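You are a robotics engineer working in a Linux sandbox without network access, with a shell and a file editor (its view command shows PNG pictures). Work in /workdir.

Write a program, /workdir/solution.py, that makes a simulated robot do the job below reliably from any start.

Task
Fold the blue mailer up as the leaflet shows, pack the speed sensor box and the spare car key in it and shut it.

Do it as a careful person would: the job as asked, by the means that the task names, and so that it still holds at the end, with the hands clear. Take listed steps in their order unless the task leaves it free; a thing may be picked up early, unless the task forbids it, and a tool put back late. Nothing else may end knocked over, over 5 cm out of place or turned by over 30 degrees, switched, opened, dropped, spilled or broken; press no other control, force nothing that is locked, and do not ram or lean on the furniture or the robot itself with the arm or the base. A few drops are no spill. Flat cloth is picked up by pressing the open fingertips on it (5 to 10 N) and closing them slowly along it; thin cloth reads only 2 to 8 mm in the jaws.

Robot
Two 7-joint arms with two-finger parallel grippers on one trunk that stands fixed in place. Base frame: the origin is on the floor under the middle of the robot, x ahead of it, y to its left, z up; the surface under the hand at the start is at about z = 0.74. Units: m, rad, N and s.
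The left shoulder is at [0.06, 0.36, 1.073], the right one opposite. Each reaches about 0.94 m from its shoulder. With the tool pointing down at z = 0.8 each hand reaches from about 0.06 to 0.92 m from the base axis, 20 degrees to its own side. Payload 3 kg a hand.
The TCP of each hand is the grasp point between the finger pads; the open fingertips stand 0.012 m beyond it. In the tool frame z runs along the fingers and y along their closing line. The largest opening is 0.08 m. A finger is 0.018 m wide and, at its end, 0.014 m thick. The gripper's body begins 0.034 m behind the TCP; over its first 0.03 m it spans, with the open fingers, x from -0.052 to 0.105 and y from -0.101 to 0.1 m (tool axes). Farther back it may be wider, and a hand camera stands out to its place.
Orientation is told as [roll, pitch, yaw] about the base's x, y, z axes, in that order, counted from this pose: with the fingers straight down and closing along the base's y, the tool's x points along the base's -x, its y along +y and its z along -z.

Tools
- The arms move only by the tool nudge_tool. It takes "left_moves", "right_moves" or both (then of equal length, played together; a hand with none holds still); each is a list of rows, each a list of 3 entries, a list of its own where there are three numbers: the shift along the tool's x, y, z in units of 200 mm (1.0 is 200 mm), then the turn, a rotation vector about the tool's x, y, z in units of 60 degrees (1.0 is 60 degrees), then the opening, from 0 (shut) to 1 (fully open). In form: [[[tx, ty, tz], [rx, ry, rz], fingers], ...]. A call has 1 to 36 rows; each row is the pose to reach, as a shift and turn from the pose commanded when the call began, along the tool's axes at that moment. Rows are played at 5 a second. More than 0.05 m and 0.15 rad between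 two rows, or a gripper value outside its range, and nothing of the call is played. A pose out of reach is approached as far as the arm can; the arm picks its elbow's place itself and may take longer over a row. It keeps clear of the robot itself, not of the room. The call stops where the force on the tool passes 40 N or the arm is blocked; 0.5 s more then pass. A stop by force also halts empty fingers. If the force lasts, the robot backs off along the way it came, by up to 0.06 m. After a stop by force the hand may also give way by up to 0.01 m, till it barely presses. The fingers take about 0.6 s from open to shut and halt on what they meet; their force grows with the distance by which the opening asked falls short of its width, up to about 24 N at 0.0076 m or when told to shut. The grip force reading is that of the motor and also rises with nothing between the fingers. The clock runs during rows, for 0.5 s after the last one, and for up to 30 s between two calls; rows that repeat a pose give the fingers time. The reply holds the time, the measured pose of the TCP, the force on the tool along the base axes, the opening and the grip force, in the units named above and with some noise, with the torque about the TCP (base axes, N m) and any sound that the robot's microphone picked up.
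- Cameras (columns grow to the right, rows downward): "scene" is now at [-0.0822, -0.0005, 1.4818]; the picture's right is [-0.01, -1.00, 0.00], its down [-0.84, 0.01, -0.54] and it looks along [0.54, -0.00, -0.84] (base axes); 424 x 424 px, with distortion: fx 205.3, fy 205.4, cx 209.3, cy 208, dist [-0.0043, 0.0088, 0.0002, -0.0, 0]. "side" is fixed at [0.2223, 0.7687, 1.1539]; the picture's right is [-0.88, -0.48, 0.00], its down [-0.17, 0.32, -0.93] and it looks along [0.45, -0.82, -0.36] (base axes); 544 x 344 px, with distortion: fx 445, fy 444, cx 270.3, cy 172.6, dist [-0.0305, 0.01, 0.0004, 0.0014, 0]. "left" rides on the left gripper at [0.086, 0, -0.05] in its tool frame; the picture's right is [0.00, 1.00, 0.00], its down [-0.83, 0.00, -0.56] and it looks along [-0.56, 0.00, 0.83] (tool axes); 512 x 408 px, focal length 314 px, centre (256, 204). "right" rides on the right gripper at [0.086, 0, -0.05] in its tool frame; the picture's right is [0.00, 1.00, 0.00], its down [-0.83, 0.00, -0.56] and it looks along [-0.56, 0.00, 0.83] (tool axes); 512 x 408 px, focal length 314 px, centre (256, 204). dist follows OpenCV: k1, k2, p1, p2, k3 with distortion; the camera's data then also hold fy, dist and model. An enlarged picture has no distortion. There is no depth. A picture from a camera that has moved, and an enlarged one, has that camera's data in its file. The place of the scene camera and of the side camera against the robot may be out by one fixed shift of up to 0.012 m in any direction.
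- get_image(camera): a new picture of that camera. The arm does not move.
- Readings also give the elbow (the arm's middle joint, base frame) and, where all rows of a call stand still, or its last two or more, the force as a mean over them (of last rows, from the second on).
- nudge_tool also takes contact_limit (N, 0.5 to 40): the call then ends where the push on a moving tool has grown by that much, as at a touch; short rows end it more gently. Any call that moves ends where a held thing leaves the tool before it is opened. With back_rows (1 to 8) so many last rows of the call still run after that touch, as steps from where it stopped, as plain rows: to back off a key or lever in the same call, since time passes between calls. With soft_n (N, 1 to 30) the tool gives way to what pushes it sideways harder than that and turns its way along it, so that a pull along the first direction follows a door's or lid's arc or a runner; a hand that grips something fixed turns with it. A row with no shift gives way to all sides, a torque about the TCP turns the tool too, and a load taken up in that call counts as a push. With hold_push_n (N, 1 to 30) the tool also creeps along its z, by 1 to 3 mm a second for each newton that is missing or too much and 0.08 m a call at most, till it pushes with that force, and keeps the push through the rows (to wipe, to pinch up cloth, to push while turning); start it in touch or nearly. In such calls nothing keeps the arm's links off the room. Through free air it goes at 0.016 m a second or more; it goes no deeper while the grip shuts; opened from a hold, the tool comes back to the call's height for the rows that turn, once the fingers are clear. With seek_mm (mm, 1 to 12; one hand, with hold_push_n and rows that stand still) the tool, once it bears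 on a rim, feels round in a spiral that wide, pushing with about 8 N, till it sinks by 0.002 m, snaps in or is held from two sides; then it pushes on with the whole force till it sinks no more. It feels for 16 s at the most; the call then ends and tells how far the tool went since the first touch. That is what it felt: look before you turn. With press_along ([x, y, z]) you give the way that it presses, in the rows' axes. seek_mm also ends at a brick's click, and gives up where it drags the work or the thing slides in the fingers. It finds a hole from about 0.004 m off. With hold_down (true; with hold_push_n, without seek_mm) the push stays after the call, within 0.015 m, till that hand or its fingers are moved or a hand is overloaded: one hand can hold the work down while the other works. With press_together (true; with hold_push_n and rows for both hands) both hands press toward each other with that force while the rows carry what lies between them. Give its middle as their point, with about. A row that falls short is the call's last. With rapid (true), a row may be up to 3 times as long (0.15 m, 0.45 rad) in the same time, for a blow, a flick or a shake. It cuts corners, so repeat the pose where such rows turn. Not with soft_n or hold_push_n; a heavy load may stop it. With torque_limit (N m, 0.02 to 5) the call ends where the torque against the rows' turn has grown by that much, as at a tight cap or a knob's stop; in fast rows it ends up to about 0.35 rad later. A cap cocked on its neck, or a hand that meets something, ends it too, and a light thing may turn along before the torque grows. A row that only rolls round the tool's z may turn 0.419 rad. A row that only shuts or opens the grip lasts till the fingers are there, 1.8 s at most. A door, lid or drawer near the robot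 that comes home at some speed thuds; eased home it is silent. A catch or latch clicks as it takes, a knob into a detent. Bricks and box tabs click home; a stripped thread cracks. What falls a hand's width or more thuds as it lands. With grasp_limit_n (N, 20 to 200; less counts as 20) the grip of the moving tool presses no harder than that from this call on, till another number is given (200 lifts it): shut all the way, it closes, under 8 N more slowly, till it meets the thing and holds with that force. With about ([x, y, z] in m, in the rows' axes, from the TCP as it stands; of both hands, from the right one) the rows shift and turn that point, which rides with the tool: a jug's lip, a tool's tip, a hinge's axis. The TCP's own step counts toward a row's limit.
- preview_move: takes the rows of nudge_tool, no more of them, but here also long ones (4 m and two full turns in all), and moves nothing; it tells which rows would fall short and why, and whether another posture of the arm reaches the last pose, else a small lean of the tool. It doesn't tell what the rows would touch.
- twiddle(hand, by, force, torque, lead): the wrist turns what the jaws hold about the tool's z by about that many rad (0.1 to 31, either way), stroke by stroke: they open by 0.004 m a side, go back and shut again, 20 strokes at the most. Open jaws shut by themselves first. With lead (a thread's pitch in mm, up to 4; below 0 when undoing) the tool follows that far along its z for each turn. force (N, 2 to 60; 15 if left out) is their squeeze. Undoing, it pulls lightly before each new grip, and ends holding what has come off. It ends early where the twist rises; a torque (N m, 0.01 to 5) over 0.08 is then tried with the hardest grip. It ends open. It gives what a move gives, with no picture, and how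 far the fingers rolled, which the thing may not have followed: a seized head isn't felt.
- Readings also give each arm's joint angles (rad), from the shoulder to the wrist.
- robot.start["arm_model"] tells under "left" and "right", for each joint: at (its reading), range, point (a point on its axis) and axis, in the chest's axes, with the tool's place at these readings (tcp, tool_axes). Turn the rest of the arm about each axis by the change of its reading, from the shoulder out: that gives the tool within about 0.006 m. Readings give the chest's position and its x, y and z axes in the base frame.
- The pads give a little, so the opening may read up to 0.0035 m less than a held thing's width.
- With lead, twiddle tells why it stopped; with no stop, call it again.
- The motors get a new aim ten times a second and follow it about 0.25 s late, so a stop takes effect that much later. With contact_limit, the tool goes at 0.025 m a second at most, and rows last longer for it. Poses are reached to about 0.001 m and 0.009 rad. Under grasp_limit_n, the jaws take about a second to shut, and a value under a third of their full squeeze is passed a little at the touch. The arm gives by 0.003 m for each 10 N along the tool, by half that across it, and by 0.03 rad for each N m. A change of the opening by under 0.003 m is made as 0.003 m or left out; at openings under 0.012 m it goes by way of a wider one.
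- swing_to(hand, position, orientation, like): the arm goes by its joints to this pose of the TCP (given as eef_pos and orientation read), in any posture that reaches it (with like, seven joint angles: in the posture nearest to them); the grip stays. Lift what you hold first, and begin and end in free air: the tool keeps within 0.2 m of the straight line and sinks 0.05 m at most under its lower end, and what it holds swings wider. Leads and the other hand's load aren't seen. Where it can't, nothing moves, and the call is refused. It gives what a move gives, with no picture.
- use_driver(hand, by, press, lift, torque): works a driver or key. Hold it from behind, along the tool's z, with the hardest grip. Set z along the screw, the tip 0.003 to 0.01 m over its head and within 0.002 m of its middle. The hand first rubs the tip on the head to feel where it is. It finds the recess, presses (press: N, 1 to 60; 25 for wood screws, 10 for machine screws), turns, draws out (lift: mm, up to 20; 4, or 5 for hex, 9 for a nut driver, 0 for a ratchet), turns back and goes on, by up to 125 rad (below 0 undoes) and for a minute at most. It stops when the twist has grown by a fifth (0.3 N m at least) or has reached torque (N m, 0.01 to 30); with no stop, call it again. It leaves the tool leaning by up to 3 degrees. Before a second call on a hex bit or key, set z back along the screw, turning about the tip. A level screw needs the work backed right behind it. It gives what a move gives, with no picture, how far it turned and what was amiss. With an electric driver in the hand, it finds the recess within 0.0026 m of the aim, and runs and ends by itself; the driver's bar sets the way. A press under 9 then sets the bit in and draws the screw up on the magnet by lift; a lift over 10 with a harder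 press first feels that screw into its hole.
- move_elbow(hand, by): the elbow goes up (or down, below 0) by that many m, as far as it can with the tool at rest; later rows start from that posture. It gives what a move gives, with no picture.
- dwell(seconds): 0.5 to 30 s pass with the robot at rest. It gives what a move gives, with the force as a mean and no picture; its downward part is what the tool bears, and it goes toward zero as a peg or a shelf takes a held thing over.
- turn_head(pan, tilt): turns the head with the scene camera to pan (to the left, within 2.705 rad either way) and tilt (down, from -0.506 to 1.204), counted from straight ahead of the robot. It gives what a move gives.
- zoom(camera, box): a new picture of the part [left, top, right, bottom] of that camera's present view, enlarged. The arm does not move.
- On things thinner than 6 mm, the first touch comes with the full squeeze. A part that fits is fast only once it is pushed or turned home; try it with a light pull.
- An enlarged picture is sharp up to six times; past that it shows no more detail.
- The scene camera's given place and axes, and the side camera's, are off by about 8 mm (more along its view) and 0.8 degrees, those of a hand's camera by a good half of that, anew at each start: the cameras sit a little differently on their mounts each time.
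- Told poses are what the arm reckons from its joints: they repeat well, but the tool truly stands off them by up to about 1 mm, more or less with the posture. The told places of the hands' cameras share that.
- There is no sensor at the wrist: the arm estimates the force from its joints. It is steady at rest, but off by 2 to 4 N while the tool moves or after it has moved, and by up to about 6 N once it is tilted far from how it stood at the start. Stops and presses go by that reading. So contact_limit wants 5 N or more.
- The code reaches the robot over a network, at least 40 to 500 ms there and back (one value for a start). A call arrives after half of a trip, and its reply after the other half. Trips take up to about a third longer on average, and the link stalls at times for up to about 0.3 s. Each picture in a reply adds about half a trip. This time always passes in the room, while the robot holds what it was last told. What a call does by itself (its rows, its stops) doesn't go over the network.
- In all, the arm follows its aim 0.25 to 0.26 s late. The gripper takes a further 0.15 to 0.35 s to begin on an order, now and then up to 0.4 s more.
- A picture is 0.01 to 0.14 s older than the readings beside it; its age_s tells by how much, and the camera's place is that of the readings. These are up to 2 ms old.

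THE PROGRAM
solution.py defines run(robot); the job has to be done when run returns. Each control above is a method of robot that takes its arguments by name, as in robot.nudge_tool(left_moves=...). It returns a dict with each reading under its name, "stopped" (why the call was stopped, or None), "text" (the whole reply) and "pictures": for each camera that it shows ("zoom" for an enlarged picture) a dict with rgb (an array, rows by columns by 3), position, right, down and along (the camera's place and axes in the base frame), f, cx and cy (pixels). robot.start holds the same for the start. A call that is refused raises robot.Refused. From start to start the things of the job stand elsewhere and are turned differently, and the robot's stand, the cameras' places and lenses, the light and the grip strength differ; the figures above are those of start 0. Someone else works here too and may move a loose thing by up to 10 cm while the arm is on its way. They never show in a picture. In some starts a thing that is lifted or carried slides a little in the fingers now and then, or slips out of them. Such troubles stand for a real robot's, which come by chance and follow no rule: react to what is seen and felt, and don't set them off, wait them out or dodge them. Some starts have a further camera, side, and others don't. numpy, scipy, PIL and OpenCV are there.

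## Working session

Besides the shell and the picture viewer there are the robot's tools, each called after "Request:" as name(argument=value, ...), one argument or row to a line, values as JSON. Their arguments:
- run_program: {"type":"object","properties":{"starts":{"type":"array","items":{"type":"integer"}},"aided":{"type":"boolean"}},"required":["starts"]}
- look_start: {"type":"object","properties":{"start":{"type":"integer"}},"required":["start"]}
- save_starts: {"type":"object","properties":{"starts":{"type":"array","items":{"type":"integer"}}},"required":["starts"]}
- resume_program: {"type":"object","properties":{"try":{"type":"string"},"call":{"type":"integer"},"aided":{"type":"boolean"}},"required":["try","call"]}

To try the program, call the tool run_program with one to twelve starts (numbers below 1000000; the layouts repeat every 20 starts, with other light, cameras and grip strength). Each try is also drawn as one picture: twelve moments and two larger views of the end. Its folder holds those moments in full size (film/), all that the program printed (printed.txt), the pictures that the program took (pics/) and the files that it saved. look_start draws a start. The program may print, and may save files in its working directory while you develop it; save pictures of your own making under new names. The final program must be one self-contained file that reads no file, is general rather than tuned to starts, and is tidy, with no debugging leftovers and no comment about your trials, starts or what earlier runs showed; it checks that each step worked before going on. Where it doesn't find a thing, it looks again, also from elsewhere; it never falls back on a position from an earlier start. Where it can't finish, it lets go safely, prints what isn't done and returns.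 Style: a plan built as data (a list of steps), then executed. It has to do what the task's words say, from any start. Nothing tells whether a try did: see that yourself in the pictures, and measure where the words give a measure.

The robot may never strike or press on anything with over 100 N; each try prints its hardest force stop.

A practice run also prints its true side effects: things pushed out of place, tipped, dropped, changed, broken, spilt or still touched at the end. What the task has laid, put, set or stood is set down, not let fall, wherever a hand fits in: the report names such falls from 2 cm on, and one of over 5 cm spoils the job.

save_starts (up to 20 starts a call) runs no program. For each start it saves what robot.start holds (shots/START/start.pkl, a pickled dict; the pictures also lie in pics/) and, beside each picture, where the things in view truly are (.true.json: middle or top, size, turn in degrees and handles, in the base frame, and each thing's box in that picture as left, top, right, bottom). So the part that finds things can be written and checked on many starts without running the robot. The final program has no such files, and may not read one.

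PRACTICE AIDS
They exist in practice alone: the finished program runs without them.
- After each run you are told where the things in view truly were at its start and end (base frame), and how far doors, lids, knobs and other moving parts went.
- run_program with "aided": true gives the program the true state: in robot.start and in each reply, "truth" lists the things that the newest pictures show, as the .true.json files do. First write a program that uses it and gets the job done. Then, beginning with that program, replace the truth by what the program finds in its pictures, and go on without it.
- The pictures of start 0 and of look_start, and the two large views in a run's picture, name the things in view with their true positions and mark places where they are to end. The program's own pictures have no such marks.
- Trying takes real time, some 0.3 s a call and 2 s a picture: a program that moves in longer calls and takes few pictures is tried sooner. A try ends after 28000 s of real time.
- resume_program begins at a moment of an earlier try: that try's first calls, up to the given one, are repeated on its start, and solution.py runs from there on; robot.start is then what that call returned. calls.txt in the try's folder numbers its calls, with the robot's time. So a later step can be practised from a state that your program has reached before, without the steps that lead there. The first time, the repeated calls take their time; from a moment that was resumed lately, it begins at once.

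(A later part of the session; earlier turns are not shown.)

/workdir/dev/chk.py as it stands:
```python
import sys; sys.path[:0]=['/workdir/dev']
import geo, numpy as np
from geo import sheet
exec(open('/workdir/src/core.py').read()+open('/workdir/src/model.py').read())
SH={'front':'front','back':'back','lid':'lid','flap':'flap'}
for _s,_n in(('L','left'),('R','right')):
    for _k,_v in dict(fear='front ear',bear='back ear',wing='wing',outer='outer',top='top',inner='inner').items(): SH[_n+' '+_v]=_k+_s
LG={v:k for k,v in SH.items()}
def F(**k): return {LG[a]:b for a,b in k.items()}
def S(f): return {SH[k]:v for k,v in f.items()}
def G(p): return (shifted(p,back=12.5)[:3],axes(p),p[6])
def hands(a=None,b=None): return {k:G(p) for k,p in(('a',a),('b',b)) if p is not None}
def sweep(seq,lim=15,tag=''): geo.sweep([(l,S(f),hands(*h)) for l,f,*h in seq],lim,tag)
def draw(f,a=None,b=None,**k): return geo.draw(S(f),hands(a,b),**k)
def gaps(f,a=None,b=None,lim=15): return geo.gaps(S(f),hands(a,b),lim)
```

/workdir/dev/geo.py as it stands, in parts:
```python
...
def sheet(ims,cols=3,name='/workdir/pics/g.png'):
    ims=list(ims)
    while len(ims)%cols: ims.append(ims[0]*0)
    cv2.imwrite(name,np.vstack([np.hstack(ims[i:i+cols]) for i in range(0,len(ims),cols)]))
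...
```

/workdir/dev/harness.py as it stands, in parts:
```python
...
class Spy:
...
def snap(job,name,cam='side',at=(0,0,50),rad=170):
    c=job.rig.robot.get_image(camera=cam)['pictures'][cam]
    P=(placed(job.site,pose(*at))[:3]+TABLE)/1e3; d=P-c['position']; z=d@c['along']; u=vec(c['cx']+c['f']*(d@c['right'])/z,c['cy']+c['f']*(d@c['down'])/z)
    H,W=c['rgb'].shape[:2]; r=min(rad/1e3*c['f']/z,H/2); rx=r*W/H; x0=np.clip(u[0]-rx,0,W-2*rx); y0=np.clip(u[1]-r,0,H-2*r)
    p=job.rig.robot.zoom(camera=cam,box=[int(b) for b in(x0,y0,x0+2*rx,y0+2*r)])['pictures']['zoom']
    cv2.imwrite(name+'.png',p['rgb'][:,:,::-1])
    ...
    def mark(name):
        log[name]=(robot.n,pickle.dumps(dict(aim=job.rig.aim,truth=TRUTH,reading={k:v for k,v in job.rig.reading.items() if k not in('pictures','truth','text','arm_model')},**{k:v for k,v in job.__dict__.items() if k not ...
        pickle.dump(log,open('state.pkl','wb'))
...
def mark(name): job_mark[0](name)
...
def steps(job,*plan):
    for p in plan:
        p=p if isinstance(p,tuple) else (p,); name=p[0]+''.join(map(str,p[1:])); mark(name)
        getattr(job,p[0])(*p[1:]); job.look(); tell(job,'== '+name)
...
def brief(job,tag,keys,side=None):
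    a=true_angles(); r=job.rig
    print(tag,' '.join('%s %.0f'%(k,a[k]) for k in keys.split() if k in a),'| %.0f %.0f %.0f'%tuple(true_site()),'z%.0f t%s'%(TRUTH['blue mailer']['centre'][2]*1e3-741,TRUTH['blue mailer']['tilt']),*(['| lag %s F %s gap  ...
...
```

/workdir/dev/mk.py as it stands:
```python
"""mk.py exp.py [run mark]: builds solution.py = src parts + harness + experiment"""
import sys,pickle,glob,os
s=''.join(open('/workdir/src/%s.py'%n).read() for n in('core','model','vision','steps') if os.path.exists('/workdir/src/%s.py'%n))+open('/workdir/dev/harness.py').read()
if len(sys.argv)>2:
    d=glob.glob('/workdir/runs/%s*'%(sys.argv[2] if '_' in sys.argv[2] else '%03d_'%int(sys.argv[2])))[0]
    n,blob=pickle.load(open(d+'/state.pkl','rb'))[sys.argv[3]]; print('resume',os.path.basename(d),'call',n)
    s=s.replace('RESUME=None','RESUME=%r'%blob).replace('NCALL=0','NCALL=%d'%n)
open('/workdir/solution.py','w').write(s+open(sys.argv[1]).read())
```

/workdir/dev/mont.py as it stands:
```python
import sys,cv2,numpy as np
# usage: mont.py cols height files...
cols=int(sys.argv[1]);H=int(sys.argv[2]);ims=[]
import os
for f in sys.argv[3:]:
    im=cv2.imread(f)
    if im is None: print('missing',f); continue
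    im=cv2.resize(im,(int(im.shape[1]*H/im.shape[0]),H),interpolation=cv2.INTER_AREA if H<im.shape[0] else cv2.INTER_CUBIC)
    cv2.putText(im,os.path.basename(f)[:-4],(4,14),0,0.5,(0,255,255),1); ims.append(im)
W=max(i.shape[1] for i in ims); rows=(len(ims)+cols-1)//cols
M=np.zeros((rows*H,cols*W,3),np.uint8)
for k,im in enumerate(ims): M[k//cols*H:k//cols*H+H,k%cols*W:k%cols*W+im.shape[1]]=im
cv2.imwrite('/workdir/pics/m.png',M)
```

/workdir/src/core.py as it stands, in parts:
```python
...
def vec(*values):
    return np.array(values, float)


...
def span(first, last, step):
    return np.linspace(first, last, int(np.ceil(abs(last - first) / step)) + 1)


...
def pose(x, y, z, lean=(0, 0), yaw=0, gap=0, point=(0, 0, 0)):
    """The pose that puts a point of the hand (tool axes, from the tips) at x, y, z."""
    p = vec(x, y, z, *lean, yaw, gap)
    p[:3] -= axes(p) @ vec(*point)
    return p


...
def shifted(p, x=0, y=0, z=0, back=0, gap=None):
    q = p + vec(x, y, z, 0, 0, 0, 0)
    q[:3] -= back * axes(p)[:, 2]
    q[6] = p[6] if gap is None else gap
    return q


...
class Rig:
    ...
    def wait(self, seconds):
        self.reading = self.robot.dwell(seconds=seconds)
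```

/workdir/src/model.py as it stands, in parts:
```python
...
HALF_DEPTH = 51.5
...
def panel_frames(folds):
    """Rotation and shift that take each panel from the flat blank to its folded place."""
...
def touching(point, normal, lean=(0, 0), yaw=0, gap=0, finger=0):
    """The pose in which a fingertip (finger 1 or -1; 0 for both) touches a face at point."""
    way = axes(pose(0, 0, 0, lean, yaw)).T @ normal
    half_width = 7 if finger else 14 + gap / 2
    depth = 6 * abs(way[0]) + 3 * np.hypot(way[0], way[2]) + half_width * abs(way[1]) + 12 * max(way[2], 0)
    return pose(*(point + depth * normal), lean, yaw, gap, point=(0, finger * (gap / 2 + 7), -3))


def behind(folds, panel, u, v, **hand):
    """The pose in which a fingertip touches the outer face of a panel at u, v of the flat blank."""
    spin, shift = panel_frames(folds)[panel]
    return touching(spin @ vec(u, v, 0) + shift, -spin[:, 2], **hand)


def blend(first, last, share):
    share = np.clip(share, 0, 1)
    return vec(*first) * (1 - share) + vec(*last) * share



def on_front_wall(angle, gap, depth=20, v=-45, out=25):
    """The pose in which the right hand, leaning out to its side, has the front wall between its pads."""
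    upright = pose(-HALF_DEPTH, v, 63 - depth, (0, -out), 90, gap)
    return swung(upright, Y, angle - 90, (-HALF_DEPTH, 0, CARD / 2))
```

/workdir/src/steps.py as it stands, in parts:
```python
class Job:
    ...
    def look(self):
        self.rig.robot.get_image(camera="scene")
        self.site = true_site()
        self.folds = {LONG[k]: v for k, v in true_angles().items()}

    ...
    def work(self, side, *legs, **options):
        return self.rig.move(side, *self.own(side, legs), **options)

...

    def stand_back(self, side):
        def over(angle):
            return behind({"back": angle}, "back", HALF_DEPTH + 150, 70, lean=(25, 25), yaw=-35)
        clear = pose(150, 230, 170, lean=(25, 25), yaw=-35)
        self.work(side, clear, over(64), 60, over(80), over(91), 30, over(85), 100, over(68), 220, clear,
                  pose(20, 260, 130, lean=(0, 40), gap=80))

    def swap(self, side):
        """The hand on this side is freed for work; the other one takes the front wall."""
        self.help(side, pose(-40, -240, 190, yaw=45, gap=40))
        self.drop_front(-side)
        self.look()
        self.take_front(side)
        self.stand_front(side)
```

Request:
resume_program(
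  try="038_start17",
  call=60,
  aided=true,
)

```text
start 17: the program ran to its end; ended at 214 s after 20 calls; force stops 1, the hardest at 55 N; side effects: pp mailer front is still touched; picture: runs/042_start17/film.png
truly, at the start (base frame, m): blue mailer middle [0.588, 0.063, 0.741], turned -89.0 degrees; speed sensor box middle [0.503, 0.408, 0.75], turned 7.0 degrees; blue mailer inside top [0.592, 0.063, 0.743], turned -89.0 degrees; spare car key middle [0.597, -0.227, 0.748], turned -106.0 degrees; blue mailer right inner wall middle [0.59, -0.123, 0.741], turned to -0.0 degrees (shut 90.0, open 0.0); blue mailer right wall top middle [0.589, -0.09, 0.741], turned to -0.0 degrees (shut 90.0, open 0.0); blue mailer right outer wall middle [0.589, -0.056, 0.741], turned to -0.0 degrees (shut 90.0, open 0.0); blue mailer right front ear middle [0.508, -0.046, 0.741], turned to -0.0 degrees (shut 90.0, open 0.0); blue mailer right back ear middle [0.669, -0.044, 0.741], turned to 0.0 degrees (shut 90.0, open 0.0); blue mailer left inner wall middle [0.585, 0.248, 0.741], turned to -0.0 degrees (shut 90.0, open 0.0); blue mailer front wall middle [0.506, 0.062, 0.741], turned to 0.0 degrees (shut 90.0, open 0.0); blue mailer left wall top middle [0.586, 0.215, 0.741], turned to -0.0 degrees (shut 90.0, open 0.0); blue mailer right lid wing middle [0.751, -0.035, 0.741], turned to 0.0 degrees (shut 90.0, open 0.0); blue mailer back wall middle [0.67, 0.064, 0.741], turned to -0.0 degrees (shut 90.0, open 0.0); blue mailer left outer wall middle [0.586, 0.182, 0.741], turned to -0.0 degrees (shut 90.0, open 0.0); blue mailer left front ear middle [0.506, 0.169, 0.741], turned to -0.0 degrees (shut 90.0, open 0.0)
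truly, at the end (base frame, m): blue mailer middle [0.571, 0.003, 0.742], turned -90.0 degrees; speed sensor box middle [0.503, 0.408, 0.75], turned 7.0 degrees; blue mailer inside top [0.575, 0.003, 0.743], turned -90.0 degrees; spare car key middle [0.625, -0.239, 0.748], turned -132.0 degrees; blue mailer left front ear middle [0.541, 0.087, 0.772], turned to 92.3 degrees (shut 90.0, open 0.0); blue mailer front wall middle [0.519, 0.003, 0.772], turned to 87.6 degrees (shut 90.0, open 0.0); blue mailer right lid wing middle [0.662, -0.096, 0.846], turned to -1.1 degrees (shut 90.0, open 0.0); blue mailer tuck flap middle [0.688, 0.004, 0.918], turned to -0.8 degrees (shut 90.0, open 0.0); blue mailer left back ear middle [0.611, 0.089, 0.776], turned to 87.0 degrees (shut 90.0, open 0.0); blue mailer left outer wall middle [0.571, 0.122, 0.742], turned to 0.1 degrees (shut 90.0, open 0.0); blue mailer lid middle [0.661, 0.004, 0.846], turned to -0.4 degrees (shut 90.0, open 0.0); blue mailer back wall middle [0.633, 0.003, 0.77], turned to 70.2 degrees (shut 90.0, open 0.0); blue mailer left wall top middle [0.57, 0.156, 0.742], turned to 0.0 degrees (shut 90.0, open 0.0); blue mailer right front ear middle [0.542, -0.08, 0.772], turned to 94.4 degrees (shut 90.0, open 0.0); blue mailer right back ear middle [0.612, -0.082, 0.776], turned to 88.8 degrees (shut 90.0, open 0.0); blue mailer left inner wall middle [0.57, 0.189, 0.742], turned to -0.0 degrees (shut 90.0, open 0.0)
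truly, parts that move: blue mailer right inner wall turns from 90 (shut) to 0 (open) degrees: -0 at the start, -0 to 0.3 on the way, 0.3 at the end; blue mailer right wall top turns from 90 (shut) to 0 (open) degrees: -0 at the start, -0.2 to -0 on the way, -0.2 at the end; blue mailer right outer wall turns from 90 (shut) to 0 (open) degrees: -0 at the start, -0 to 0.4 on the way, 0.2 at the end; blue mailer right front ear turns from 90 (shut) to 0 (open) degrees: -0 at the start, -0 to 161.4 on the way, 94.4 at the end; blue mailer right back ear turns from 90 (shut) to 0 (open) degrees: 0 at the start, -16.6 to 153.7 on the way, 88.8 at the end; blue mailer left inner wall turns from 90 (shut) to 0 (open) degrees: -0 at the start, -0 to -0 on the way, -0 at the end; blue mailer front wall turns from 90 (shut) to 0 (open) degrees: 0 at the start, 0 to 89.8 on the way, 87.6 at the end; blue mailer left wall top turns from 90 (shut) to 0 (open) degrees: -0 at the start, -0 to -0 on the way, 0 at the end
== swap-1 t172 front 88 back 73 fearL 92 bearL 87 wingL -1 bearR -14 | 570 1 0
== fold_ears-1 t206 front 87 back 68 fearL 92 bearL 87 wingL -1 fearR 94 bearR 89 wingR -1 | 572 2 0
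HALT stopped in row 25 (right hand): the force on the tool passed its limit at 55 N (the readings are from after the stop); the commanded pose is now the measured one
halt t212 front 88 back 70 fearL 92 bearL 87 wingL -1 fearR 94 bearR 89 wingR -1 | 571 3 0 | lag [1.1 0.8 2.6] F [-1. -2. -1.]
halt t212 front 88 back 70 fearL 92 bearL 87 wingL -1 fearR 94 bearR 89 wingR -1 | 571 3 0 | lag [0. 0. 0.] F [-1. -1. -0.]
marks {'swap-1': 61, 'fold_ears-1': 68, 'stand_back-1': 75, 'end': 80}
```

```bash
cd /workdir && python3 dev/mont.py 2 420 runs/042_start17/halt_scene.png runs/042_start17/halt_side.png; tail -8 runs/042_start17/calls.txt; python3 - <<'E'
import pickle
exec(open('/workdir/dev/chk.py').read())
L=pickle.load(open('/workdir/runs/042_start17/state.pkl','rb'))
for k in('stand_back-1','end'):
    st=pickle.loads(L[k][1]); print(k,{h:np.round(p) for h,p in st['aim'].items()}, st['reading']['right_joint angles'],st['reading']['right_elbow'])
E
```

```text
73 202.4 s dwell
74 206.5 s nudge_tool
75 206.7 s get_image
76 212.4 s nudge_tool
77 212.6 s get_image
78 213.0 s zoom
79 213.4 s get_image
80 213.7 s zoom
stand_back-1 {1: array([516.,  45.,  40.,  -2.,  25., -90.,   0.]), -1: array([ 570., -177.,   90.,   16.,  -55.,  -82.,   80.])} [0.178, 0.567, -0.127, 2.032, 1.133, 1.251, 0.703] [0.2969, -0.328, 1.295]
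end {1: array([516.,  45.,  40.,  -2.,  25., -90.,   0.]), -1: array([705., -76., 130.,  25., -25.,  35.,   0.])} [0.248, 0.934, 0.03, 1.143, 0.511, 1.426, -0.517] [0.3529, -0.283, 1.1951]
```

View /workdir/pics/m.png

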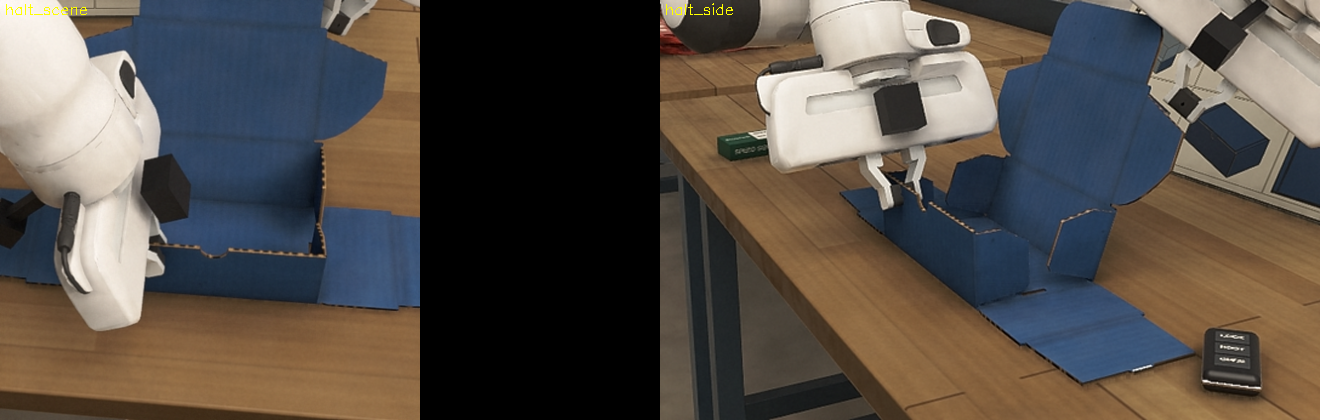

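```bash
cd /workdir && ls runs/042_start17/film runs/042_start17/pics | head -40; python3 dev/mont.py 2 420 runs/042_start17/pics/*07[79]*.png
```

```text
runs/042_start17/film:
00_119s.png
01_129s.png
02_143s.png
03_155s.png
04_155s.png
05_166s.png
06_166s.png
07_173s.png
08_185s.png
09_207s.png
10_213s.png
11_214s.png

runs/042_start17/pics:
088_scene.json
088_scene.png
089_scene.json
089_scene.png
094_scene.json
094_scene.png
097_scene.json
097_scene.png
106_scene.json
106_scene.png
108_scene.json
108_scene.png
109_zoom.json
109_zoom.png
110_side.json
110_side.png
111_zoom.json
111_zoom.png
missing runs/042_start17/pics/*07[79]*.png[ WARN:0@0.008] global loadsave.cpp:275 findDecoder imread_('runs/042_start17/pics/*07[79]*.png'): can't open/read file: check file path/integrity
Traceback (most recent call last):
  File "/workdir/dev/mont.py", line 10, in <module>
    W=max(i.shape[1] for i in ims); rows=(len(ims)+cols-1)//cols
ValueError: max() iterable argument is empty
```

View /workdir/pics/m.png

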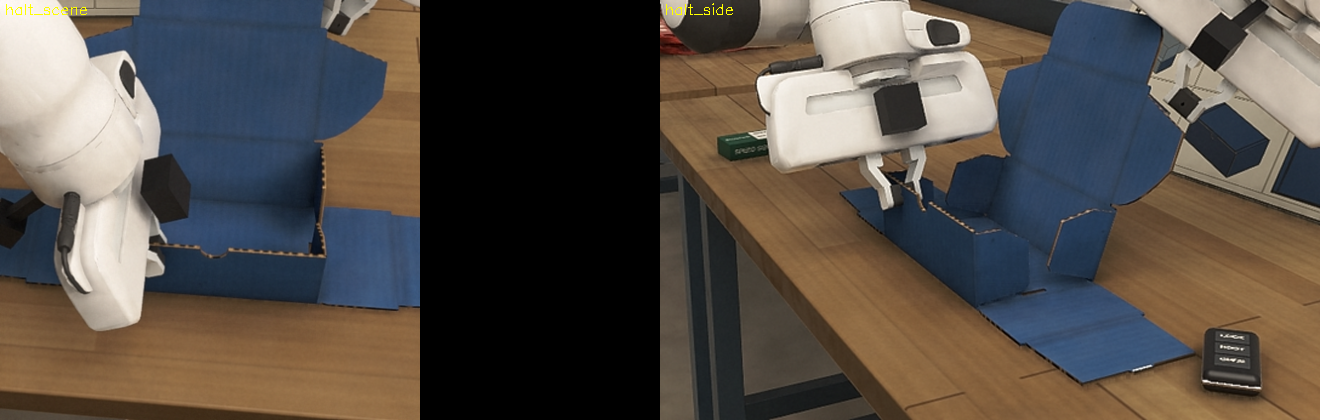

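```bash
cd /workdir && python3 dev/mont.py 2 560 runs/042_start17/pics/108_scene.png runs/042_start17/pics/110_side.png
```

```text
(no output)
```

View /workdir/pics/m.png

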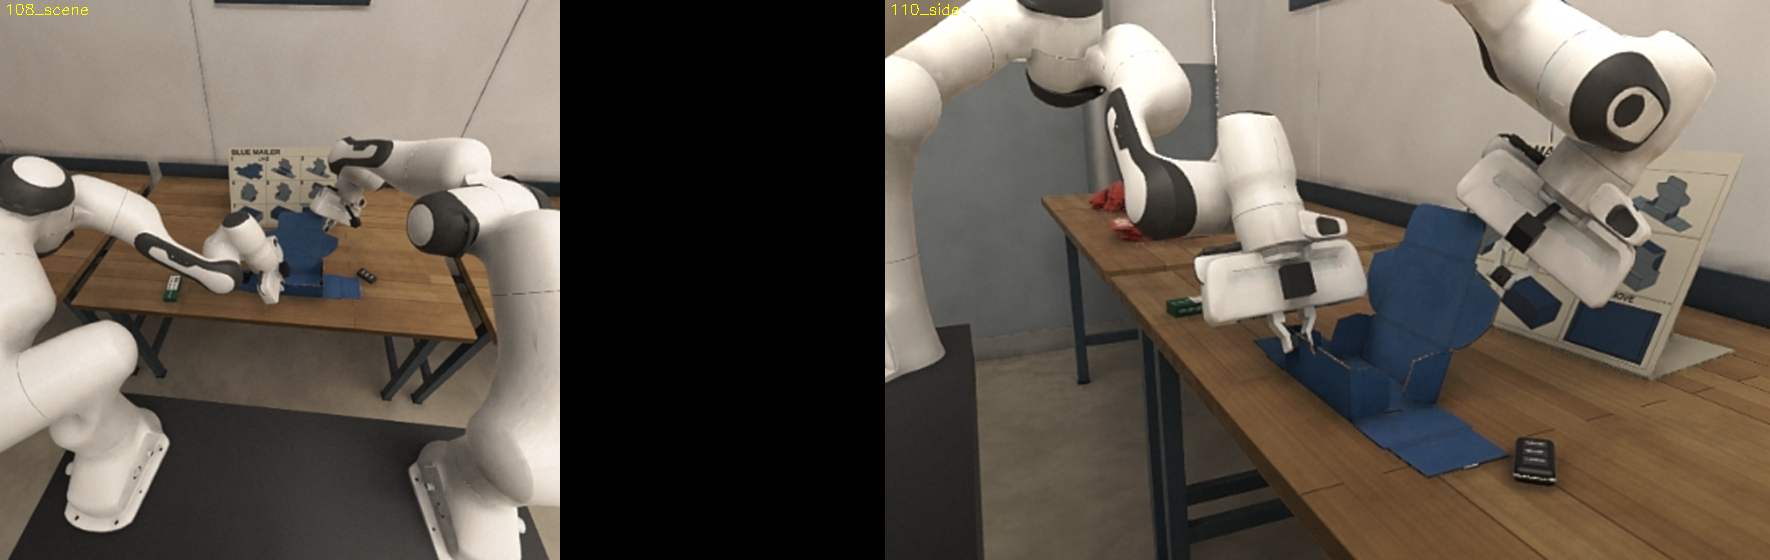

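```bash
cd /workdir && python3 - <<'E'
exec(open('/workdir/dev/chk.py').read())
def over(a,r=150,v=70,lean=(25,25),yaw=-35): return behind({"back": a}, "back", HALF_DEPTH + r, v, lean=lean, yaw=yaw)
clear = pose(150, 230, 170, lean=(25, 25), yaw=-35)
for b in (68,72):
  f=F(front=88,back=b,fearL=92,bearL=88)
  sweep([(round(t,1),f,clear+(over(64)-clear)*t) for t in np.linspace(0,1,11)],25,'approach %d'%b)
sweep([(a,F(front=88,back=a,fearL=92,bearL=88),over(a)) for a in range(64,92,4)],25,'push')
for lean,yaw,r,v in (((25,50),-90,150,60),((20,60),90,130,60),((30,45),-90,120,60),((30,45),90,120,60),((25,60),100,110,60)):
  sweep([(a,F(front=88,back=a,fearL=92,bearL=88),over(a,r,v,lean,yaw)) for a in range(64,92,4)],25,str((lean,yaw,r,v)))
E
```

```text
approach 68 a:palm/flap -11@1.0; a:fin-/flap 4@1.0; a:tip-/lid 11@1.0; a:tip-/wingL 11@0.9; a:tip-/flap 11@1.0; a:fin-/lid 12@1.0; a:fin-/wingL 16@1.0; a:tip+/wingL 19@1.0; a:tip+/lid 19@1.0; a:tip+/flap 21@1.0; a:fin+/lid 24@1.0; a:fin+/wingL 24@1.0
approach 72 a:palm/flap -8@1.0; a:fin-/flap 17@1.0; a:tip-/lid 21@1.0; a:tip-/wingL 22@0.9; a:tip-/flap 22@1.0; a:fin-/lid 23@1.0; a:fin-/wingL 25@1.0
push a:palm/flap -11@64; a:fin-/flap -6@64; a:tip-/lid 0@64; a:tip-/flap 0@64; a:fin-/lid 4@64; a:tip-/wingL 6@64; a:tip+/lid 7@88; a:tip+/wingL 7@88; a:fin-/wingL 9@64; a:tip+/flap 11@88; a:fin+/wingL 14@64; a:fin+/lid 15@64; a:fin+/flap 18@64; a:block/flap 24@64
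((25, 50), -90, 150, 60) a:fin-/flap -2@64; a:tip-/lid 0@76; a:fin-/lid 0@64; a:tip-/flap 1@64; a:fin-/wingL 2@64; a:tip-/wingL 3@76; a:block/flap 4@64; a:palm/flap 13@64; a:tip+/lid 13@88; a:tip+/flap 14@64; a:tip+/wingL 17@76; a:palm/wingL 21@64; a:fin+/flap 21@64; a:fin+/lid 22@64; a:fin+/wingL 24@76
((20, 60), 90, 130, 60) a:fin+/wingL -10@64; a:palm/wingL -6@64; a:fin+/lid -3@64; a:tip+/lid 0@80; a:tip+/wingL 3@80; a:block/wingL 6@88; a:fin+/flap 8@88; a:tip+/flap 13@88; a:tip-/lid 13@88; a:cam/flap 14@64; a:palm/lid 15@64; a:tip-/wingL 17@80; a:tip-/flap 18@64; a:palm/flap 19@64; a:fin-/lid 20@64; a:fin-/wingL 22@64; a:fin-/flap 24@64; a:stalk/flap 24@64
((30, 45), -90, 120, 60) a:fin-/wingL -7@64; a:fin-/lid -5@64; a:palm/wingL -3@64; a:block/flap -1@64; a:tip-/lid 0@76; a:tip-/wingL 4@72; a:palm/lid 6@64; a:fin-/flap 8@84; a:palm/flap 10@64; a:tip+/lid 13@88; a:block/lid 13@64; a:tip+/wingL 17@88; a:block/wingL 18@64; a:tip-/flap 20@88; a:fin+/lid 22@64; a:fin+/wingL 24@72; a:tip+/flap 25@68
((30, 45), 90, 120, 60) a:fin+/wingL -7@64; a:fin+/lid -5@64; a:palm/wingL -3@64; a:tip+/lid 0@76; a:cam/flap 2@64; a:tip+/wingL 4@72; a:palm/lid 6@64; a:fin+/flap 8@84; a:block/wingL 9@64; a:palm/flap 10@64; a:tip-/lid 13@88; a:stalk/flap 16@64; a:tip-/wingL 17@88; a:tip+/flap 20@88; a:fin-/lid 22@64; a:fin-/wingL 24@72; a:tip-/flap 25@68
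((25, 60), 100, 110, 60) a:palm/wingL -21@64; a:fin+/wingL -7@64; a:fin+/lid -3@64; a:tip+/lid 0@64; a:tip+/wingL 2@64; a:block/wingL 2@88; a:cam/flap 7@64; a:tip-/lid 13@88; a:palm/lid 14@64; a:tip-/wingL 16@64; a:stalk/flap 19@64; a:palm/flap 20@88; a:fin+/flap 21@84; a:fin-/lid 22@64; a:fin-/wingL 22@64
```

```bash
cd /workdir && python3 - <<'E'
s=open('src/steps.py').read()
a=s.index("    def stand_back(self, side):"); b=s.index("    def swap(self, side):")
s=s[:a]+'''    def stand_back(self, side):
        def over(angle):
            return behind({"back": angle}, "back", HALF_DEPTH + 200, 40)
        self.work(side, pose(20, 230, 200), pose(130, 150, 260), shifted(over(60), z=65), over(60),
                  80, *map(over, span(60, 91, 8)), 40, over(84), 220, shifted(over(84), x=10, z=50), pose(60, 200, 260),
                  pose(20, 260, 130, lean=(0, 40), gap=80))

'''+s[b:]
open('src/steps.py','w').write(s)
E
cat > dev/x10.py <<'E'
def test(job):
    rig=job.rig; job.look()
    steps(job,('stand_back',-1),('raise_side',-1),('roll_side',-1),('lock_side',-1))
    snap(job,'a','scene')
    steps(job,('swap',1),('raise_side',1),('roll_side',1),('lock_side',1))
    snap(job,'b'); snap(job,'c','scene')
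E
python3 dev/mk.py dev/x10.py 42 stand_back-1
```

```text
resume 042_start17 call 75
```

Request:
resume_program(
  try="042_start17",
  call=75,
  aided=true,
)

```text
start 17: the program ran to its end; ended at 317 s after 58 calls; force stops 0; side effects: pp mailer front is still touched; picture: runs/043_start17/film.png
truly, at the start (base frame, m): blue mailer middle [0.588, 0.063, 0.741], turned -89.0 degrees; speed sensor box middle [0.503, 0.408, 0.75], turned 7.0 degrees; blue mailer inside top [0.592, 0.063, 0.743], turned -89.0 degrees; spare car key middle [0.597, -0.227, 0.748], turned -106.0 degrees; blue mailer right inner wall middle [0.59, -0.123, 0.741], turned to -0.0 degrees (shut 90.0, open 0.0); blue mailer right wall top middle [0.589, -0.09, 0.741], turned to -0.0 degrees (shut 90.0, open 0.0); blue mailer right outer wall middle [0.589, -0.056, 0.741], turned to -0.0 degrees (shut 90.0, open 0.0); blue mailer right front ear middle [0.508, -0.046, 0.741], turned to -0.0 degrees (shut 90.0, open 0.0); blue mailer right back ear middle [0.669, -0.044, 0.741], turned to 0.0 degrees (shut 90.0, open 0.0); blue mailer left inner wall middle [0.585, 0.248, 0.741], turned to -0.0 degrees (shut 90.0, open 0.0); blue mailer front wall middle [0.506, 0.062, 0.741], turned to 0.0 degrees (shut 90.0, open 0.0); blue mailer left wall top middle [0.586, 0.215, 0.741], turned to -0.0 degrees (shut 90.0, open 0.0); blue mailer right lid wing middle [0.751, -0.035, 0.741], turned to 0.0 degrees (shut 90.0, open 0.0); blue mailer back wall middle [0.67, 0.064, 0.741], turned to -0.0 degrees (shut 90.0, open 0.0); blue mailer left outer wall middle [0.586, 0.182, 0.741], turned to -0.0 degrees (shut 90.0, open 0.0); blue mailer left front ear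 middle [0.506, 0.169, 0.741], turned to -0.0 degrees (shut 90.0, open 0.0)
truly, at the end (base frame, m): blue mailer middle [0.573, 0.003, 0.742], turned -91.0 degrees; speed sensor box middle [0.503, 0.408, 0.75], turned 7.0 degrees; blue mailer inside top [0.577, 0.003, 0.743], turned -91.0 degrees; spare car key middle [0.625, -0.239, 0.748], turned -132.0 degrees; blue mailer front wall middle [0.521, 0.004, 0.772], turned to 90.1 degrees (shut 90.0, open 0.0); blue mailer right wall top middle [0.571, -0.082, 0.803], turned to 80.6 degrees (shut 90.0, open 0.0); blue mailer right outer wall middle [0.571, -0.085, 0.772], turned to 89.6 degrees (shut 90.0, open 0.0); blue mailer back wall middle [0.624, 0.003, 0.772], turned to 89.4 degrees (shut 90.0, open 0.0); blue mailer lid middle [0.625, 0.003, 0.853], turned to -0.1 degrees (shut 90.0, open 0.0); blue mailer right lid wing middle [0.624, -0.097, 0.853], turned to -1.1 degrees (shut 90.0, open 0.0); blue mailer left front ear middle [0.545, 0.089, 0.771], turned to 89.4 degrees (shut 90.0, open 0.0); blue mailer left inner wall middle [0.574, 0.085, 0.774], turned to 94.5 degrees (shut 90.0, open 0.0); blue mailer left wall top middle [0.574, 0.089, 0.803], turned to 84.8 degrees (shut 90.0, open 0.0); blue mailer left outer wall middle [0.574, 0.092, 0.772], turned to 89.6 degrees (shut 90.0, open 0.0); blue mailer left lid wing middle [0.627, 0.102, 0.853], turned to -1.1 degrees (shut 90.0, open 0.0); blue mailer left back ear middle [0.603, 0.088, 0.771], turned to 89.4 degrees (shut 90.0, open 0.0)
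truly, parts that move: blue mailer right inner wall turns from 90 (shut) to 0 (open) degrees: -0 at the start, -0 to 108.9 on the way, 98.6 at the end; blue mailer right wall top turns from 90 (shut) to 0 (open) degrees: -0 at the start, -0.2 to 98.2 on the way, 80.6 at the end; blue mailer right outer wall turns from 90 (shut) to 0 (open) degrees: -0 at the start, -0 to 90.3 on the way, 89.6 at the end; blue mailer right front ear turns from 90 (shut) to 0 (open) degrees: -0 at the start, -0 to 161.4 on the way, 89.5 at the end; blue mailer right back ear turns from 90 (shut) to 0 (open) degrees: 0 at the start, -13.7 to 153.7 on the way, 89.5 at the end; blue mailer left inner wall turns from 90 (shut) to 0 (open) degrees: -0 at the start, -0 to 100.1 on the way, 94.5 at the end; blue mailer front wall turns from 90 (shut) to 0 (open) degrees: 0 at the start, 0 to 90.3 on the way, 90.1 at the end; blue mailer left wall top turns from 90 (shut) to 0 (open) degrees: -0 at the start, -0 to 98.7 on the way, 84.8 at the end
== stand_back-1 t220 front 88 back 89 fearL 92 bearL 87 wingL -1 fearR 94 bearR 89 wingR -1 | 571 2 0
side up t227 front 88 back 88 fearL 92 bearL 87 wingL -1 topL 1 fearR 94 bearR 89 wingR -1 outerR 83 topR 7 innerR 7 | 573 4 0 | lag [-0.2 -0.3 -0.3] F [ 0. -2. -3.]
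== raise_side-1 t230 front 88 back 88 fearL 92 bearL 87 wingL -1 topL 1 fearR 94 bearR 89 wingR -1 outerR 38 topR 1 innerR 1 | 573 4 0
== roll_side-1 t241 front 90 back 87 fearL 92 bearL 87 wingL -1 topL 1 fearR 90 bearR 90 wingR -1 outerR 89 topR 98 innerR 61 | 574 6 0
pressed 9.1 outerR 90 topR 72 innerR 109 | 574 6 0 z1 t0 | lag [ 0.8  0.3 10.2] F [-10.  -6.  22.] gap 9.5
pressed 10.9 outerR 90 topR 70 innerR 108 | 574 6 0 z0 t0 | lag [1.  0.2 5.3] F [-3. -2. 11.] gap 11.2
pressed 9.5 outerR 90 topR 81 innerR 99 | 574 6 0 z1 t0 | lag [0.7 0.  4.1] F [-4. -3. 10.] gap 9.5
    heard: click
== lock_side-1 t265 front 90 back 88 fearL 92 bearL 87 wingL -1 topL 1 fearR 90 bearR 90 wingR -1 outerR 90 topR 81 innerR 99 | 573 5 0
== swap1 t279 front 90 back 89 fearL 92 bearL 87 wingL -1 fearR 90 bearR 89 wingR -1 outerR 90 topR 81 innerR 99 | 571 5 -1 z2 tilt2
side up t288 front 90 back 89 fearL 92 bearL 87 wingL -1 outerL 11 topL 7 innerL 6 fearR 90 bearR 89 wingR -1 outerR 90 topR 81 innerR 99 | 572 4 -1 z2 tilt1 | lag [ 0.1 -0.7  2.6] F [-3.  0.  0.]
== raise_side1 t291 front 90 back 89 fearL 92 bearL 87 wingL -1 outerL 39 topL 1 innerL 1 fearR 90 bearR 89 wingR -1 outerR 90 topR 81 innerR 99 | 572 4 -1 z2 tilt1
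== roll_side1 t302 front 90 back 89 fearL 91 bearL 90 wingL -1 outerL 90 topL 99 innerL 58 fearR 90 bearR 89 wingR -1 outerR 90 topR 81 innerR 99 | 573 3 -1
pressed 10.1 outerL 90 topL 85 innerL 95 | 573 4 -1 z0 t0 | lag [ 0.7 -0.6  3.9] F [-3. -0.  8.] gap 10.5
== lock_side1 t315 front 90 back 89 fearL 89 bearL 89 wingL -1 outerL 90 topL 85 innerL 94 fearR 90 bearR 90 wingR -1 outerR 90 topR 81 innerR 99 | 573 4 -1
marks {'stand_back-1': 76, 'raise_side-1': 79, 'roll_side-1': 85, 'lock_side-1': 90, 'swap1': 105, 'raise_side1': 111, 'roll_side1': 117, 'lock_side1': 122, 'end': 133}
```

```bash
cd /workdir
cat >> dev/chk.py <<'E'
BOX=dict(front=90,back=90,fearL=90,fearR=90,bearL=90,bearR=90,outerL=90,outerR=90,topL=90,topR=90,innerL=90,innerR=90)
def worst(seq,skip=lambda a,b:False,lim=25):
    w=(lim,None)
    for l,f,*h in seq:
        for (a,b),d in gaps(f,*h,lim=lim).items():
            if not skip(a,b) and d<w[0]: w=(round(d,1),a,b,l)
    return w
E
cat > /tmp/s1.py <<'E'
exec(open('/workdir/dev/chk.py').read())
import itertools,time
hold=on_front_wall(90,3)
def stroke(a,p0,p1,a0=45,a1=160):
    lx,ly,yaw=blend(p0,p1,(a-a0)/(a1-a0))
    return behind(F(**BOX,wingL=a),'left wing',175,115,lean=(lx,ly),yaw=yaw)
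skip=lambda a,b: (a[0]=='b') or (a[2:5] in('tip',) and b=='wingL')
res=[]
t=time.time()
for p0 in [(0,45,0),(10,45,0),(0,55,0),(10,55,0),(0,35,-60),(0,40,-90),(10,50,-90)]:
    seq=[(a,F(**BOX,wingL=a),stroke(a,p0,p0)) for a in (-15,15,45)]
    print(p0,worst(seq,skip))
for p1 in [(-35,30,0),(-45,30,0),(-45,45,0),(-35,55,0),(-30,65,0),(-35,35,-30),(-45,45,-30),(-45,45,-60),(-30,70,-90),(-50,50,-90)]:
    seq=[(a,F(**BOX,wingL=a),stroke(a,p1,p1),hold) for a in (130,160)]
    print(p1,worst(seq,skip))
print(time.time()-t)
E
python3 /tmp/s1.py
```

```text
(0, 45, 0) (np.float64(0.6), 'a:fin+', 'wingL', -15)
(10, 45, 0) (np.float64(1.7), 'a:fin+', 'wingL', -15)
(0, 55, 0) (np.float64(0.5), 'a:fin+', 'wingL', -15)
(10, 55, 0) (np.float64(1.7), 'a:fin+', 'wingL', -15)
(0, 35, -60) (np.float64(-3.1), 'a:fin-', 'wingL', -15)
(0, 40, -90) (np.float64(-4.3), 'a:fin-', 'wingL', -15)
(10, 50, -90) (np.float64(-1.7), 'a:fin-', 'wingL', -15)
(-35, 30, 0) (np.float64(6.5), 'a:block', 'flap', 160)
(-45, 30, 0) (np.float64(11.6), 'a:tip+', 'lid', 160)
(-45, 45, 0) (np.float64(8.8), 'a:tip+', 'lid', 160)
(-35, 55, 0) (np.float64(9.1), 'a:tip+', 'lid', 160)
(-30, 65, 0) (np.float64(9.6), 'a:tip+', 'lid', 160)
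(-35, 35, -30) (np.float64(7.3), 'a:block', 'flap', 160)
(-45, 45, -30) (np.float64(0.9), 'a:cam', 'topL', 160)
(-45, 45, -60) (np.float64(10.3), 'a:tip+', 'lid', 160)
(-30, 70, -90) (np.float64(10.1), 'a:tip+', 'lid', 160)
(-50, 50, -90) (np.float64(7.6), 'a:palm', 'front', 160)
0.20002079010009766
```

```bash
cd /workdir && cat > /tmp/s1.py <<'E'
exec(open('/workdir/dev/chk.py').read())
hold=on_front_wall(90,3)
def stroke(a):
    lx,ly=blend((10,45),(-45,35),(a-45)/115)
    return behind(F(**BOX,wingL=a),'left wing',175,115,lean=(lx,ly))
sweep([(a,F(**BOX,wingL=a),stroke(a),hold) for a in range(-15,161,10)],20,'fold')
def opener(a):
    spin,shift=panel_frames(F(**BOX,wingL=a))['left wing']
    return touching(spin@vec(175,117,3)+shift,spin[:,2],lean=(-50,25))
sweep([(a,F(**BOX,wingL=a),opener(a),hold) for a in range(0,115,10)],20,'open')
sheet([draw(F(**BOX,wingL=a),stroke(a),hold,c=(20,20,110),scale=0.8) for a in(0,90,160)]+[draw(F(**BOX,wingL=a),opener(a),hold,c=(20,20,110),scale=0.8) for a in(100,50,0)])
E
python3 /tmp/s1.py
```

```text
fold b:cable/wingR -2@-15; b:palm/wingR -0@-15; b:palm/lid -0@-15; b:tip+/front -0@-15; b:tip-/front 0@-15; a:tip-/wingL 0@95; a:tip+/wingL 0@-5; b:cable/lid 1@-15; a:fin+/wingL 2@-15; a:fin-/wingL 3@5; b:palm/flap 4@-15; b:fin+/front 6@-15; b:fin-/front 6@-15; a:palm/flap 9@55; b:cable/flap 11@-15; a:tip+/lid 14@155; b:palm/topR 15@-15; b:palm/front 16@-15; b:palm/innerR 16@-15; b:fin-/fearR 17@-15; a:tip-/lid 17@155; b:palm/back 17@-15; b:fin+/fearR 18@-15; a:block/flap 19@155; b:palm/outerR 19@-15; b:palm/bearR 19@-15; b:palm/fearR 19@-15
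open a:fin+/wingL -11@110; b:cable/wingR -2@0; b:palm/wingR -0@0; b:palm/lid -0@0; a:tip+/wingL -0@80; b:tip+/front -0@0; b:tip-/front 0@0; b:cable/lid 1@0; a:tip-/wingL 3@0; b:palm/flap 4@0; b:fin+/front 6@0; b:fin-/front 6@0; b:cable/flap 11@0; a:fin-/wingL 14@110; b:palm/topR 15@0; a:palm/wingL 16@110; b:palm/front 16@0; b:palm/innerR 16@0; b:fin-/fearR 17@0; b:palm/back 17@0; b:fin+/fearR 18@0; b:palm/outerR 19@0; b:palm/bearR 19@0; b:palm/fearR 19@0; a:tip+/lid 20@110
```

View /workdir/pics/g.png

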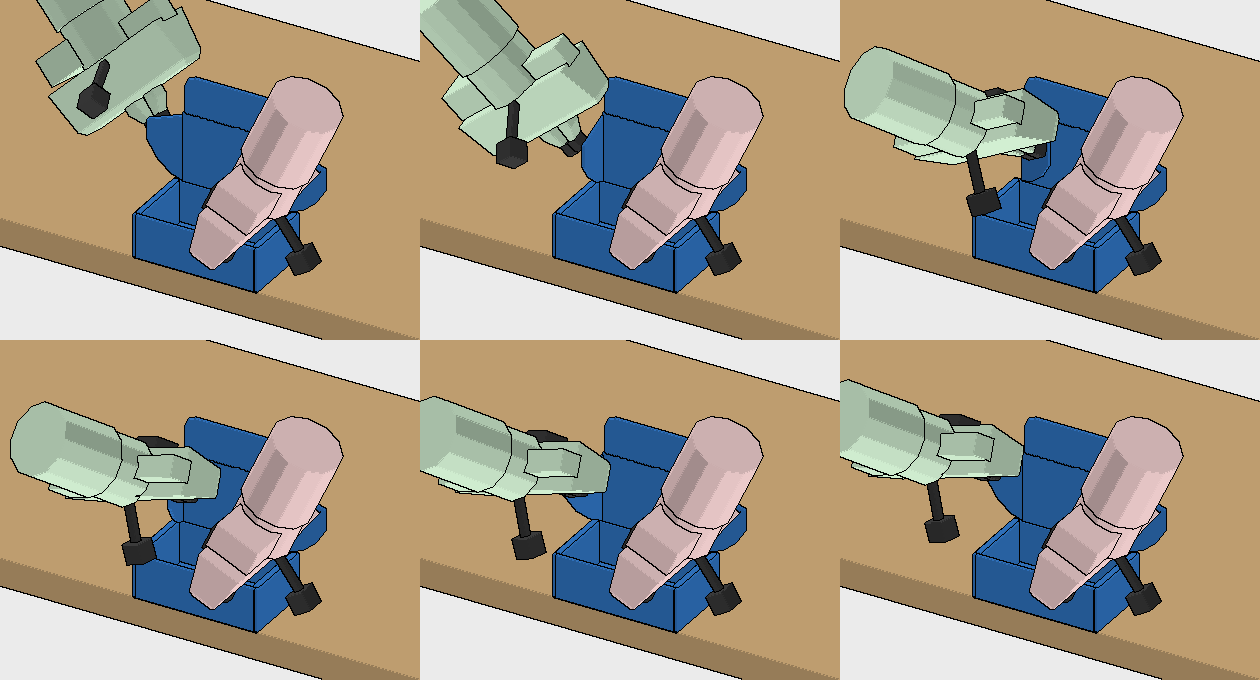

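```bash
cd /workdir && cat > dev/x11.py <<'E'
def test(job):
    rig=job.rig; job.look(); s=1; K='lid flap wingL'
    def B(a): return {'back':90,'left wing':a}
    def stroke(a):
        lx,ly=blend((10,45),(-45,35),(a-45)/115)
        return behind(B(a),'left wing',175,115,lean=(lx,ly))
    def opener(a):
        spin,shift=panel_frames(B(a))['left wing']
        return touching(spin@vec(175,117,3)+shift,spin[:,2],lean=(-50,25))
    def see(tag): job.look(); brief(job,tag,K,s)
    job.work(s,pose(40,240,150,lean=(10,45)),shifted(stroke(-25),y=60),stroke(-25),60,*map(stroke,span(-25,60,10))); see('w60')
    job.work(s,60,*map(stroke,span(60,160,10))); see('w160')
    rig.wait(5); see('held')
    job.work(s,100,*map(stroke,span(160,60,10))); see('rest')
    mark('wing1')
    job.work(s,shifted(stroke(60),x=-70),shifted(opener(115),x=-50),opener(115)); see('in')
    for a in (70,45,0):
        job.work(s,60,*map(opener,span(100,a,10))); see('open%d'%a)
        job.work(s,100,*map(opener,span(a,105,10))); see(' free')
    job.work(s,shifted(opener(105),x=-60),shifted(stroke(0),x=-100,y=70),shifted(stroke(-25),y=70),stroke(-25)); see('round')
    job.work(s,60,*map(stroke,span(-25,93,10))); see('w93'); rig.wait(3)
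    job.work(s,100,*map(stroke,span(93,30,10))); see(' free')
E
python3 dev/mk.py dev/x11.py 43 end
```

```text
resume 043_start17 call 133
```

Request:
resume_program(
  try="043_start17",
  call=133,
  aided=true,
)

```text
start 17: the program ran to its end; ended at 369 s after 30 calls; force stops 0; side effects: pp mailer front is still touched; picture: runs/044_start17/film.png
truly, at the start (base frame, m): blue mailer middle [0.588, 0.063, 0.741], turned -89.0 degrees; speed sensor box middle [0.503, 0.408, 0.75], turned 7.0 degrees; blue mailer inside top [0.592, 0.063, 0.743], turned -89.0 degrees; spare car key middle [0.597, -0.227, 0.748], turned -106.0 degrees; blue mailer right inner wall middle [0.59, -0.123, 0.741], turned to -0.0 degrees (shut 90.0, open 0.0); blue mailer right wall top middle [0.589, -0.09, 0.741], turned to -0.0 degrees (shut 90.0, open 0.0); blue mailer right outer wall middle [0.589, -0.056, 0.741], turned to -0.0 degrees (shut 90.0, open 0.0); blue mailer right front ear middle [0.508, -0.046, 0.741], turned to -0.0 degrees (shut 90.0, open 0.0); blue mailer right back ear middle [0.669, -0.044, 0.741], turned to 0.0 degrees (shut 90.0, open 0.0); blue mailer left inner wall middle [0.585, 0.248, 0.741], turned to -0.0 degrees (shut 90.0, open 0.0); blue mailer front wall middle [0.506, 0.062, 0.741], turned to 0.0 degrees (shut 90.0, open 0.0); blue mailer left wall top middle [0.586, 0.215, 0.741], turned to -0.0 degrees (shut 90.0, open 0.0); blue mailer right lid wing middle [0.751, -0.035, 0.741], turned to 0.0 degrees (shut 90.0, open 0.0); blue mailer back wall middle [0.67, 0.064, 0.741], turned to -0.0 degrees (shut 90.0, open 0.0); blue mailer left outer wall middle [0.586, 0.182, 0.741], turned to -0.0 degrees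 (shut 90.0, open 0.0); blue mailer left front ear middle [0.506, 0.169, 0.741], turned to -0.0 degrees (shut 90.0, open 0.0)
truly, at the end (base frame, m): blue mailer middle [0.573, 0.004, 0.742], turned -91.0 degrees; speed sensor box middle [0.503, 0.408, 0.75], turned 7.0 degrees; blue mailer inside top [0.577, 0.004, 0.743], turned -91.0 degrees; spare car key middle [0.625, -0.239, 0.748], turned -132.0 degrees; blue mailer left lid wing middle [0.609, 0.095, 0.852], turned to 47.8 degrees (shut 90.0, open 0.0); blue mailer right front ear middle [0.543, -0.081, 0.771], turned to 89.5 degrees (shut 90.0, open 0.0); blue mailer front wall middle [0.521, 0.005, 0.772], turned to 89.9 degrees (shut 90.0, open 0.0); blue mailer right wall top middle [0.572, -0.081, 0.803], turned to 80.6 degrees (shut 90.0, open 0.0); blue mailer right inner wall middle [0.572, -0.078, 0.774], turned to 98.6 degrees (shut 90.0, open 0.0); blue mailer right outer wall middle [0.572, -0.085, 0.772], turned to 89.6 degrees (shut 90.0, open 0.0); blue mailer left wall top middle [0.574, 0.089, 0.803], turned to 84.8 degrees (shut 90.0, open 0.0); blue mailer right back ear middle [0.6, -0.082, 0.771], turned to 89.5 degrees (shut 90.0, open 0.0); blue mailer left back ear middle [0.603, 0.088, 0.771], turned to 89.4 degrees (shut 90.0, open 0.0); blue mailer left outer wall middle [0.575, 0.092, 0.772], turned to 89.6 degrees (shut 90.0, open 0.0); blue mailer back wall middle [0.624, 0.003, 0.772], turned to 90.1 degrees (shut 90.0, open 0.0); blue mailer left inner wall middle [0.574, 0.085, 0.773], turned to 94.5 degrees (shut 90.0, open 0.0)
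truly, parts that move: blue mailer right inner wall turns from 90 (shut) to 0 (open) degrees: -0 at the start, -0 to 108.9 on the way, 98.6 at the end; blue mailer right wall top turns from 90 (shut) to 0 (open) degrees: -0 at the start, -0.2 to 98.2 on the way, 80.6 at the end; blue mailer right outer wall turns from 90 (shut) to 0 (open) degrees: -0 at the start, -0 to 90.3 on the way, 89.6 at the end; blue mailer right front ear turns from 90 (shut) to 0 (open) degrees: -0 at the start, -0 to 94.5 on the way, 89.5 at the end; blue mailer right back ear turns from 90 (shut) to 0 (open) degrees: 0 at the start, 0 to 89.8 on the way, 89.5 at the end; blue mailer left inner wall turns from 90 (shut) to 0 (open) degrees: -0 at the start, -0 to 100.1 on the way, 94.5 at the end; blue mailer front wall turns from 90 (shut) to 0 (open) degrees: 0 at the start, 0 to 90.3 on the way, 89.9 at the end; blue mailer left wall top turns from 90 (shut) to 0 (open) degrees: -0 at the start, -0 to 84.8 on the way, 84.8 at the end
w60 lid -0 flap 1 wingL 55 | 572 4 0 z1 t0 | lag [0.5 0.4 0.8] F [ 2. -1.  1.] gap 0.0
w160 lid -2 flap 1 wingL 153 | 573 3 -1 z1 t0 | lag [-0.6 -0.1  0.7] F [-2.  0.  0.] gap 0.0
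held lid -2 flap 1 wingL 153 | 573 3 -1 z1 t0 | lag [-0.7  0.1  0.6] F [-2. -0.  1.] gap 0.0
rest lid -2 flap 1 wingL 90 | 573 4 -1 z1 t0 | lag [-0.3 -0.5 -0.1] F [-2. -2.  1.] gap 0.0
in lid -1 flap 1 wingL 88 | 573 3 -1 z1 t0 | lag [-0.9 -0.7  0.8] F [-1. -4. -1.] gap 0.0
open70 lid -1 flap 1 wingL 71 | 573 3 -1 z1 t0 | lag [-0.1 -0.   0.5] F [ 1. -4. -1.] gap 0.0
 free lid -1 flap 1 wingL 72 | 573 3 -1 z1 t0 | lag [-0.2 -0.1  0.2] F [-0. -3. -1.] gap 0.0
open45 lid -1 flap 1 wingL 48 | 573 4 -1 z1 t0 | lag [-0.4 -0.5  0.8] F [ 0. -5. -0.] gap 0.0
 free lid -1 flap 1 wingL 72 | 573 3 -1 z1 t0 | lag [-0.1 -0.5  0.4] F [ 0. -4. -0.] gap 0.0
open0 lid -1 flap 1 wingL 2 | 573 3 -1 z1 t0 | lag [-0.6 -0.9  0.2] F [-1. -3.  1.] gap 0.0
 free lid -1 flap 1 wingL 30 | 573 4 -1 z1 t0 | lag [-0.4 -0.9  0.9] F [ 0. -3. -0.] gap 0.0
round lid -1 flap 1 wingL 30 | 573 4 -1 z1 t0 | lag [-0.1  0.4  0.1] F [-2. -0.  1.] gap 0.0
w93 lid 2 flap 1 wingL 91 | 573 4 -1 z1 t0 | lag [-1.1  0.2  0.2] F [-2. -2.  2.] gap 0.0
 free lid 2 flap 1 wingL 48 | 573 4 -1 z1 t0 | lag [-0.8 -0.   0.6] F [-3. -1.  0.] gap 0.0
marks {'wing1': 142, 'end': 163}
```

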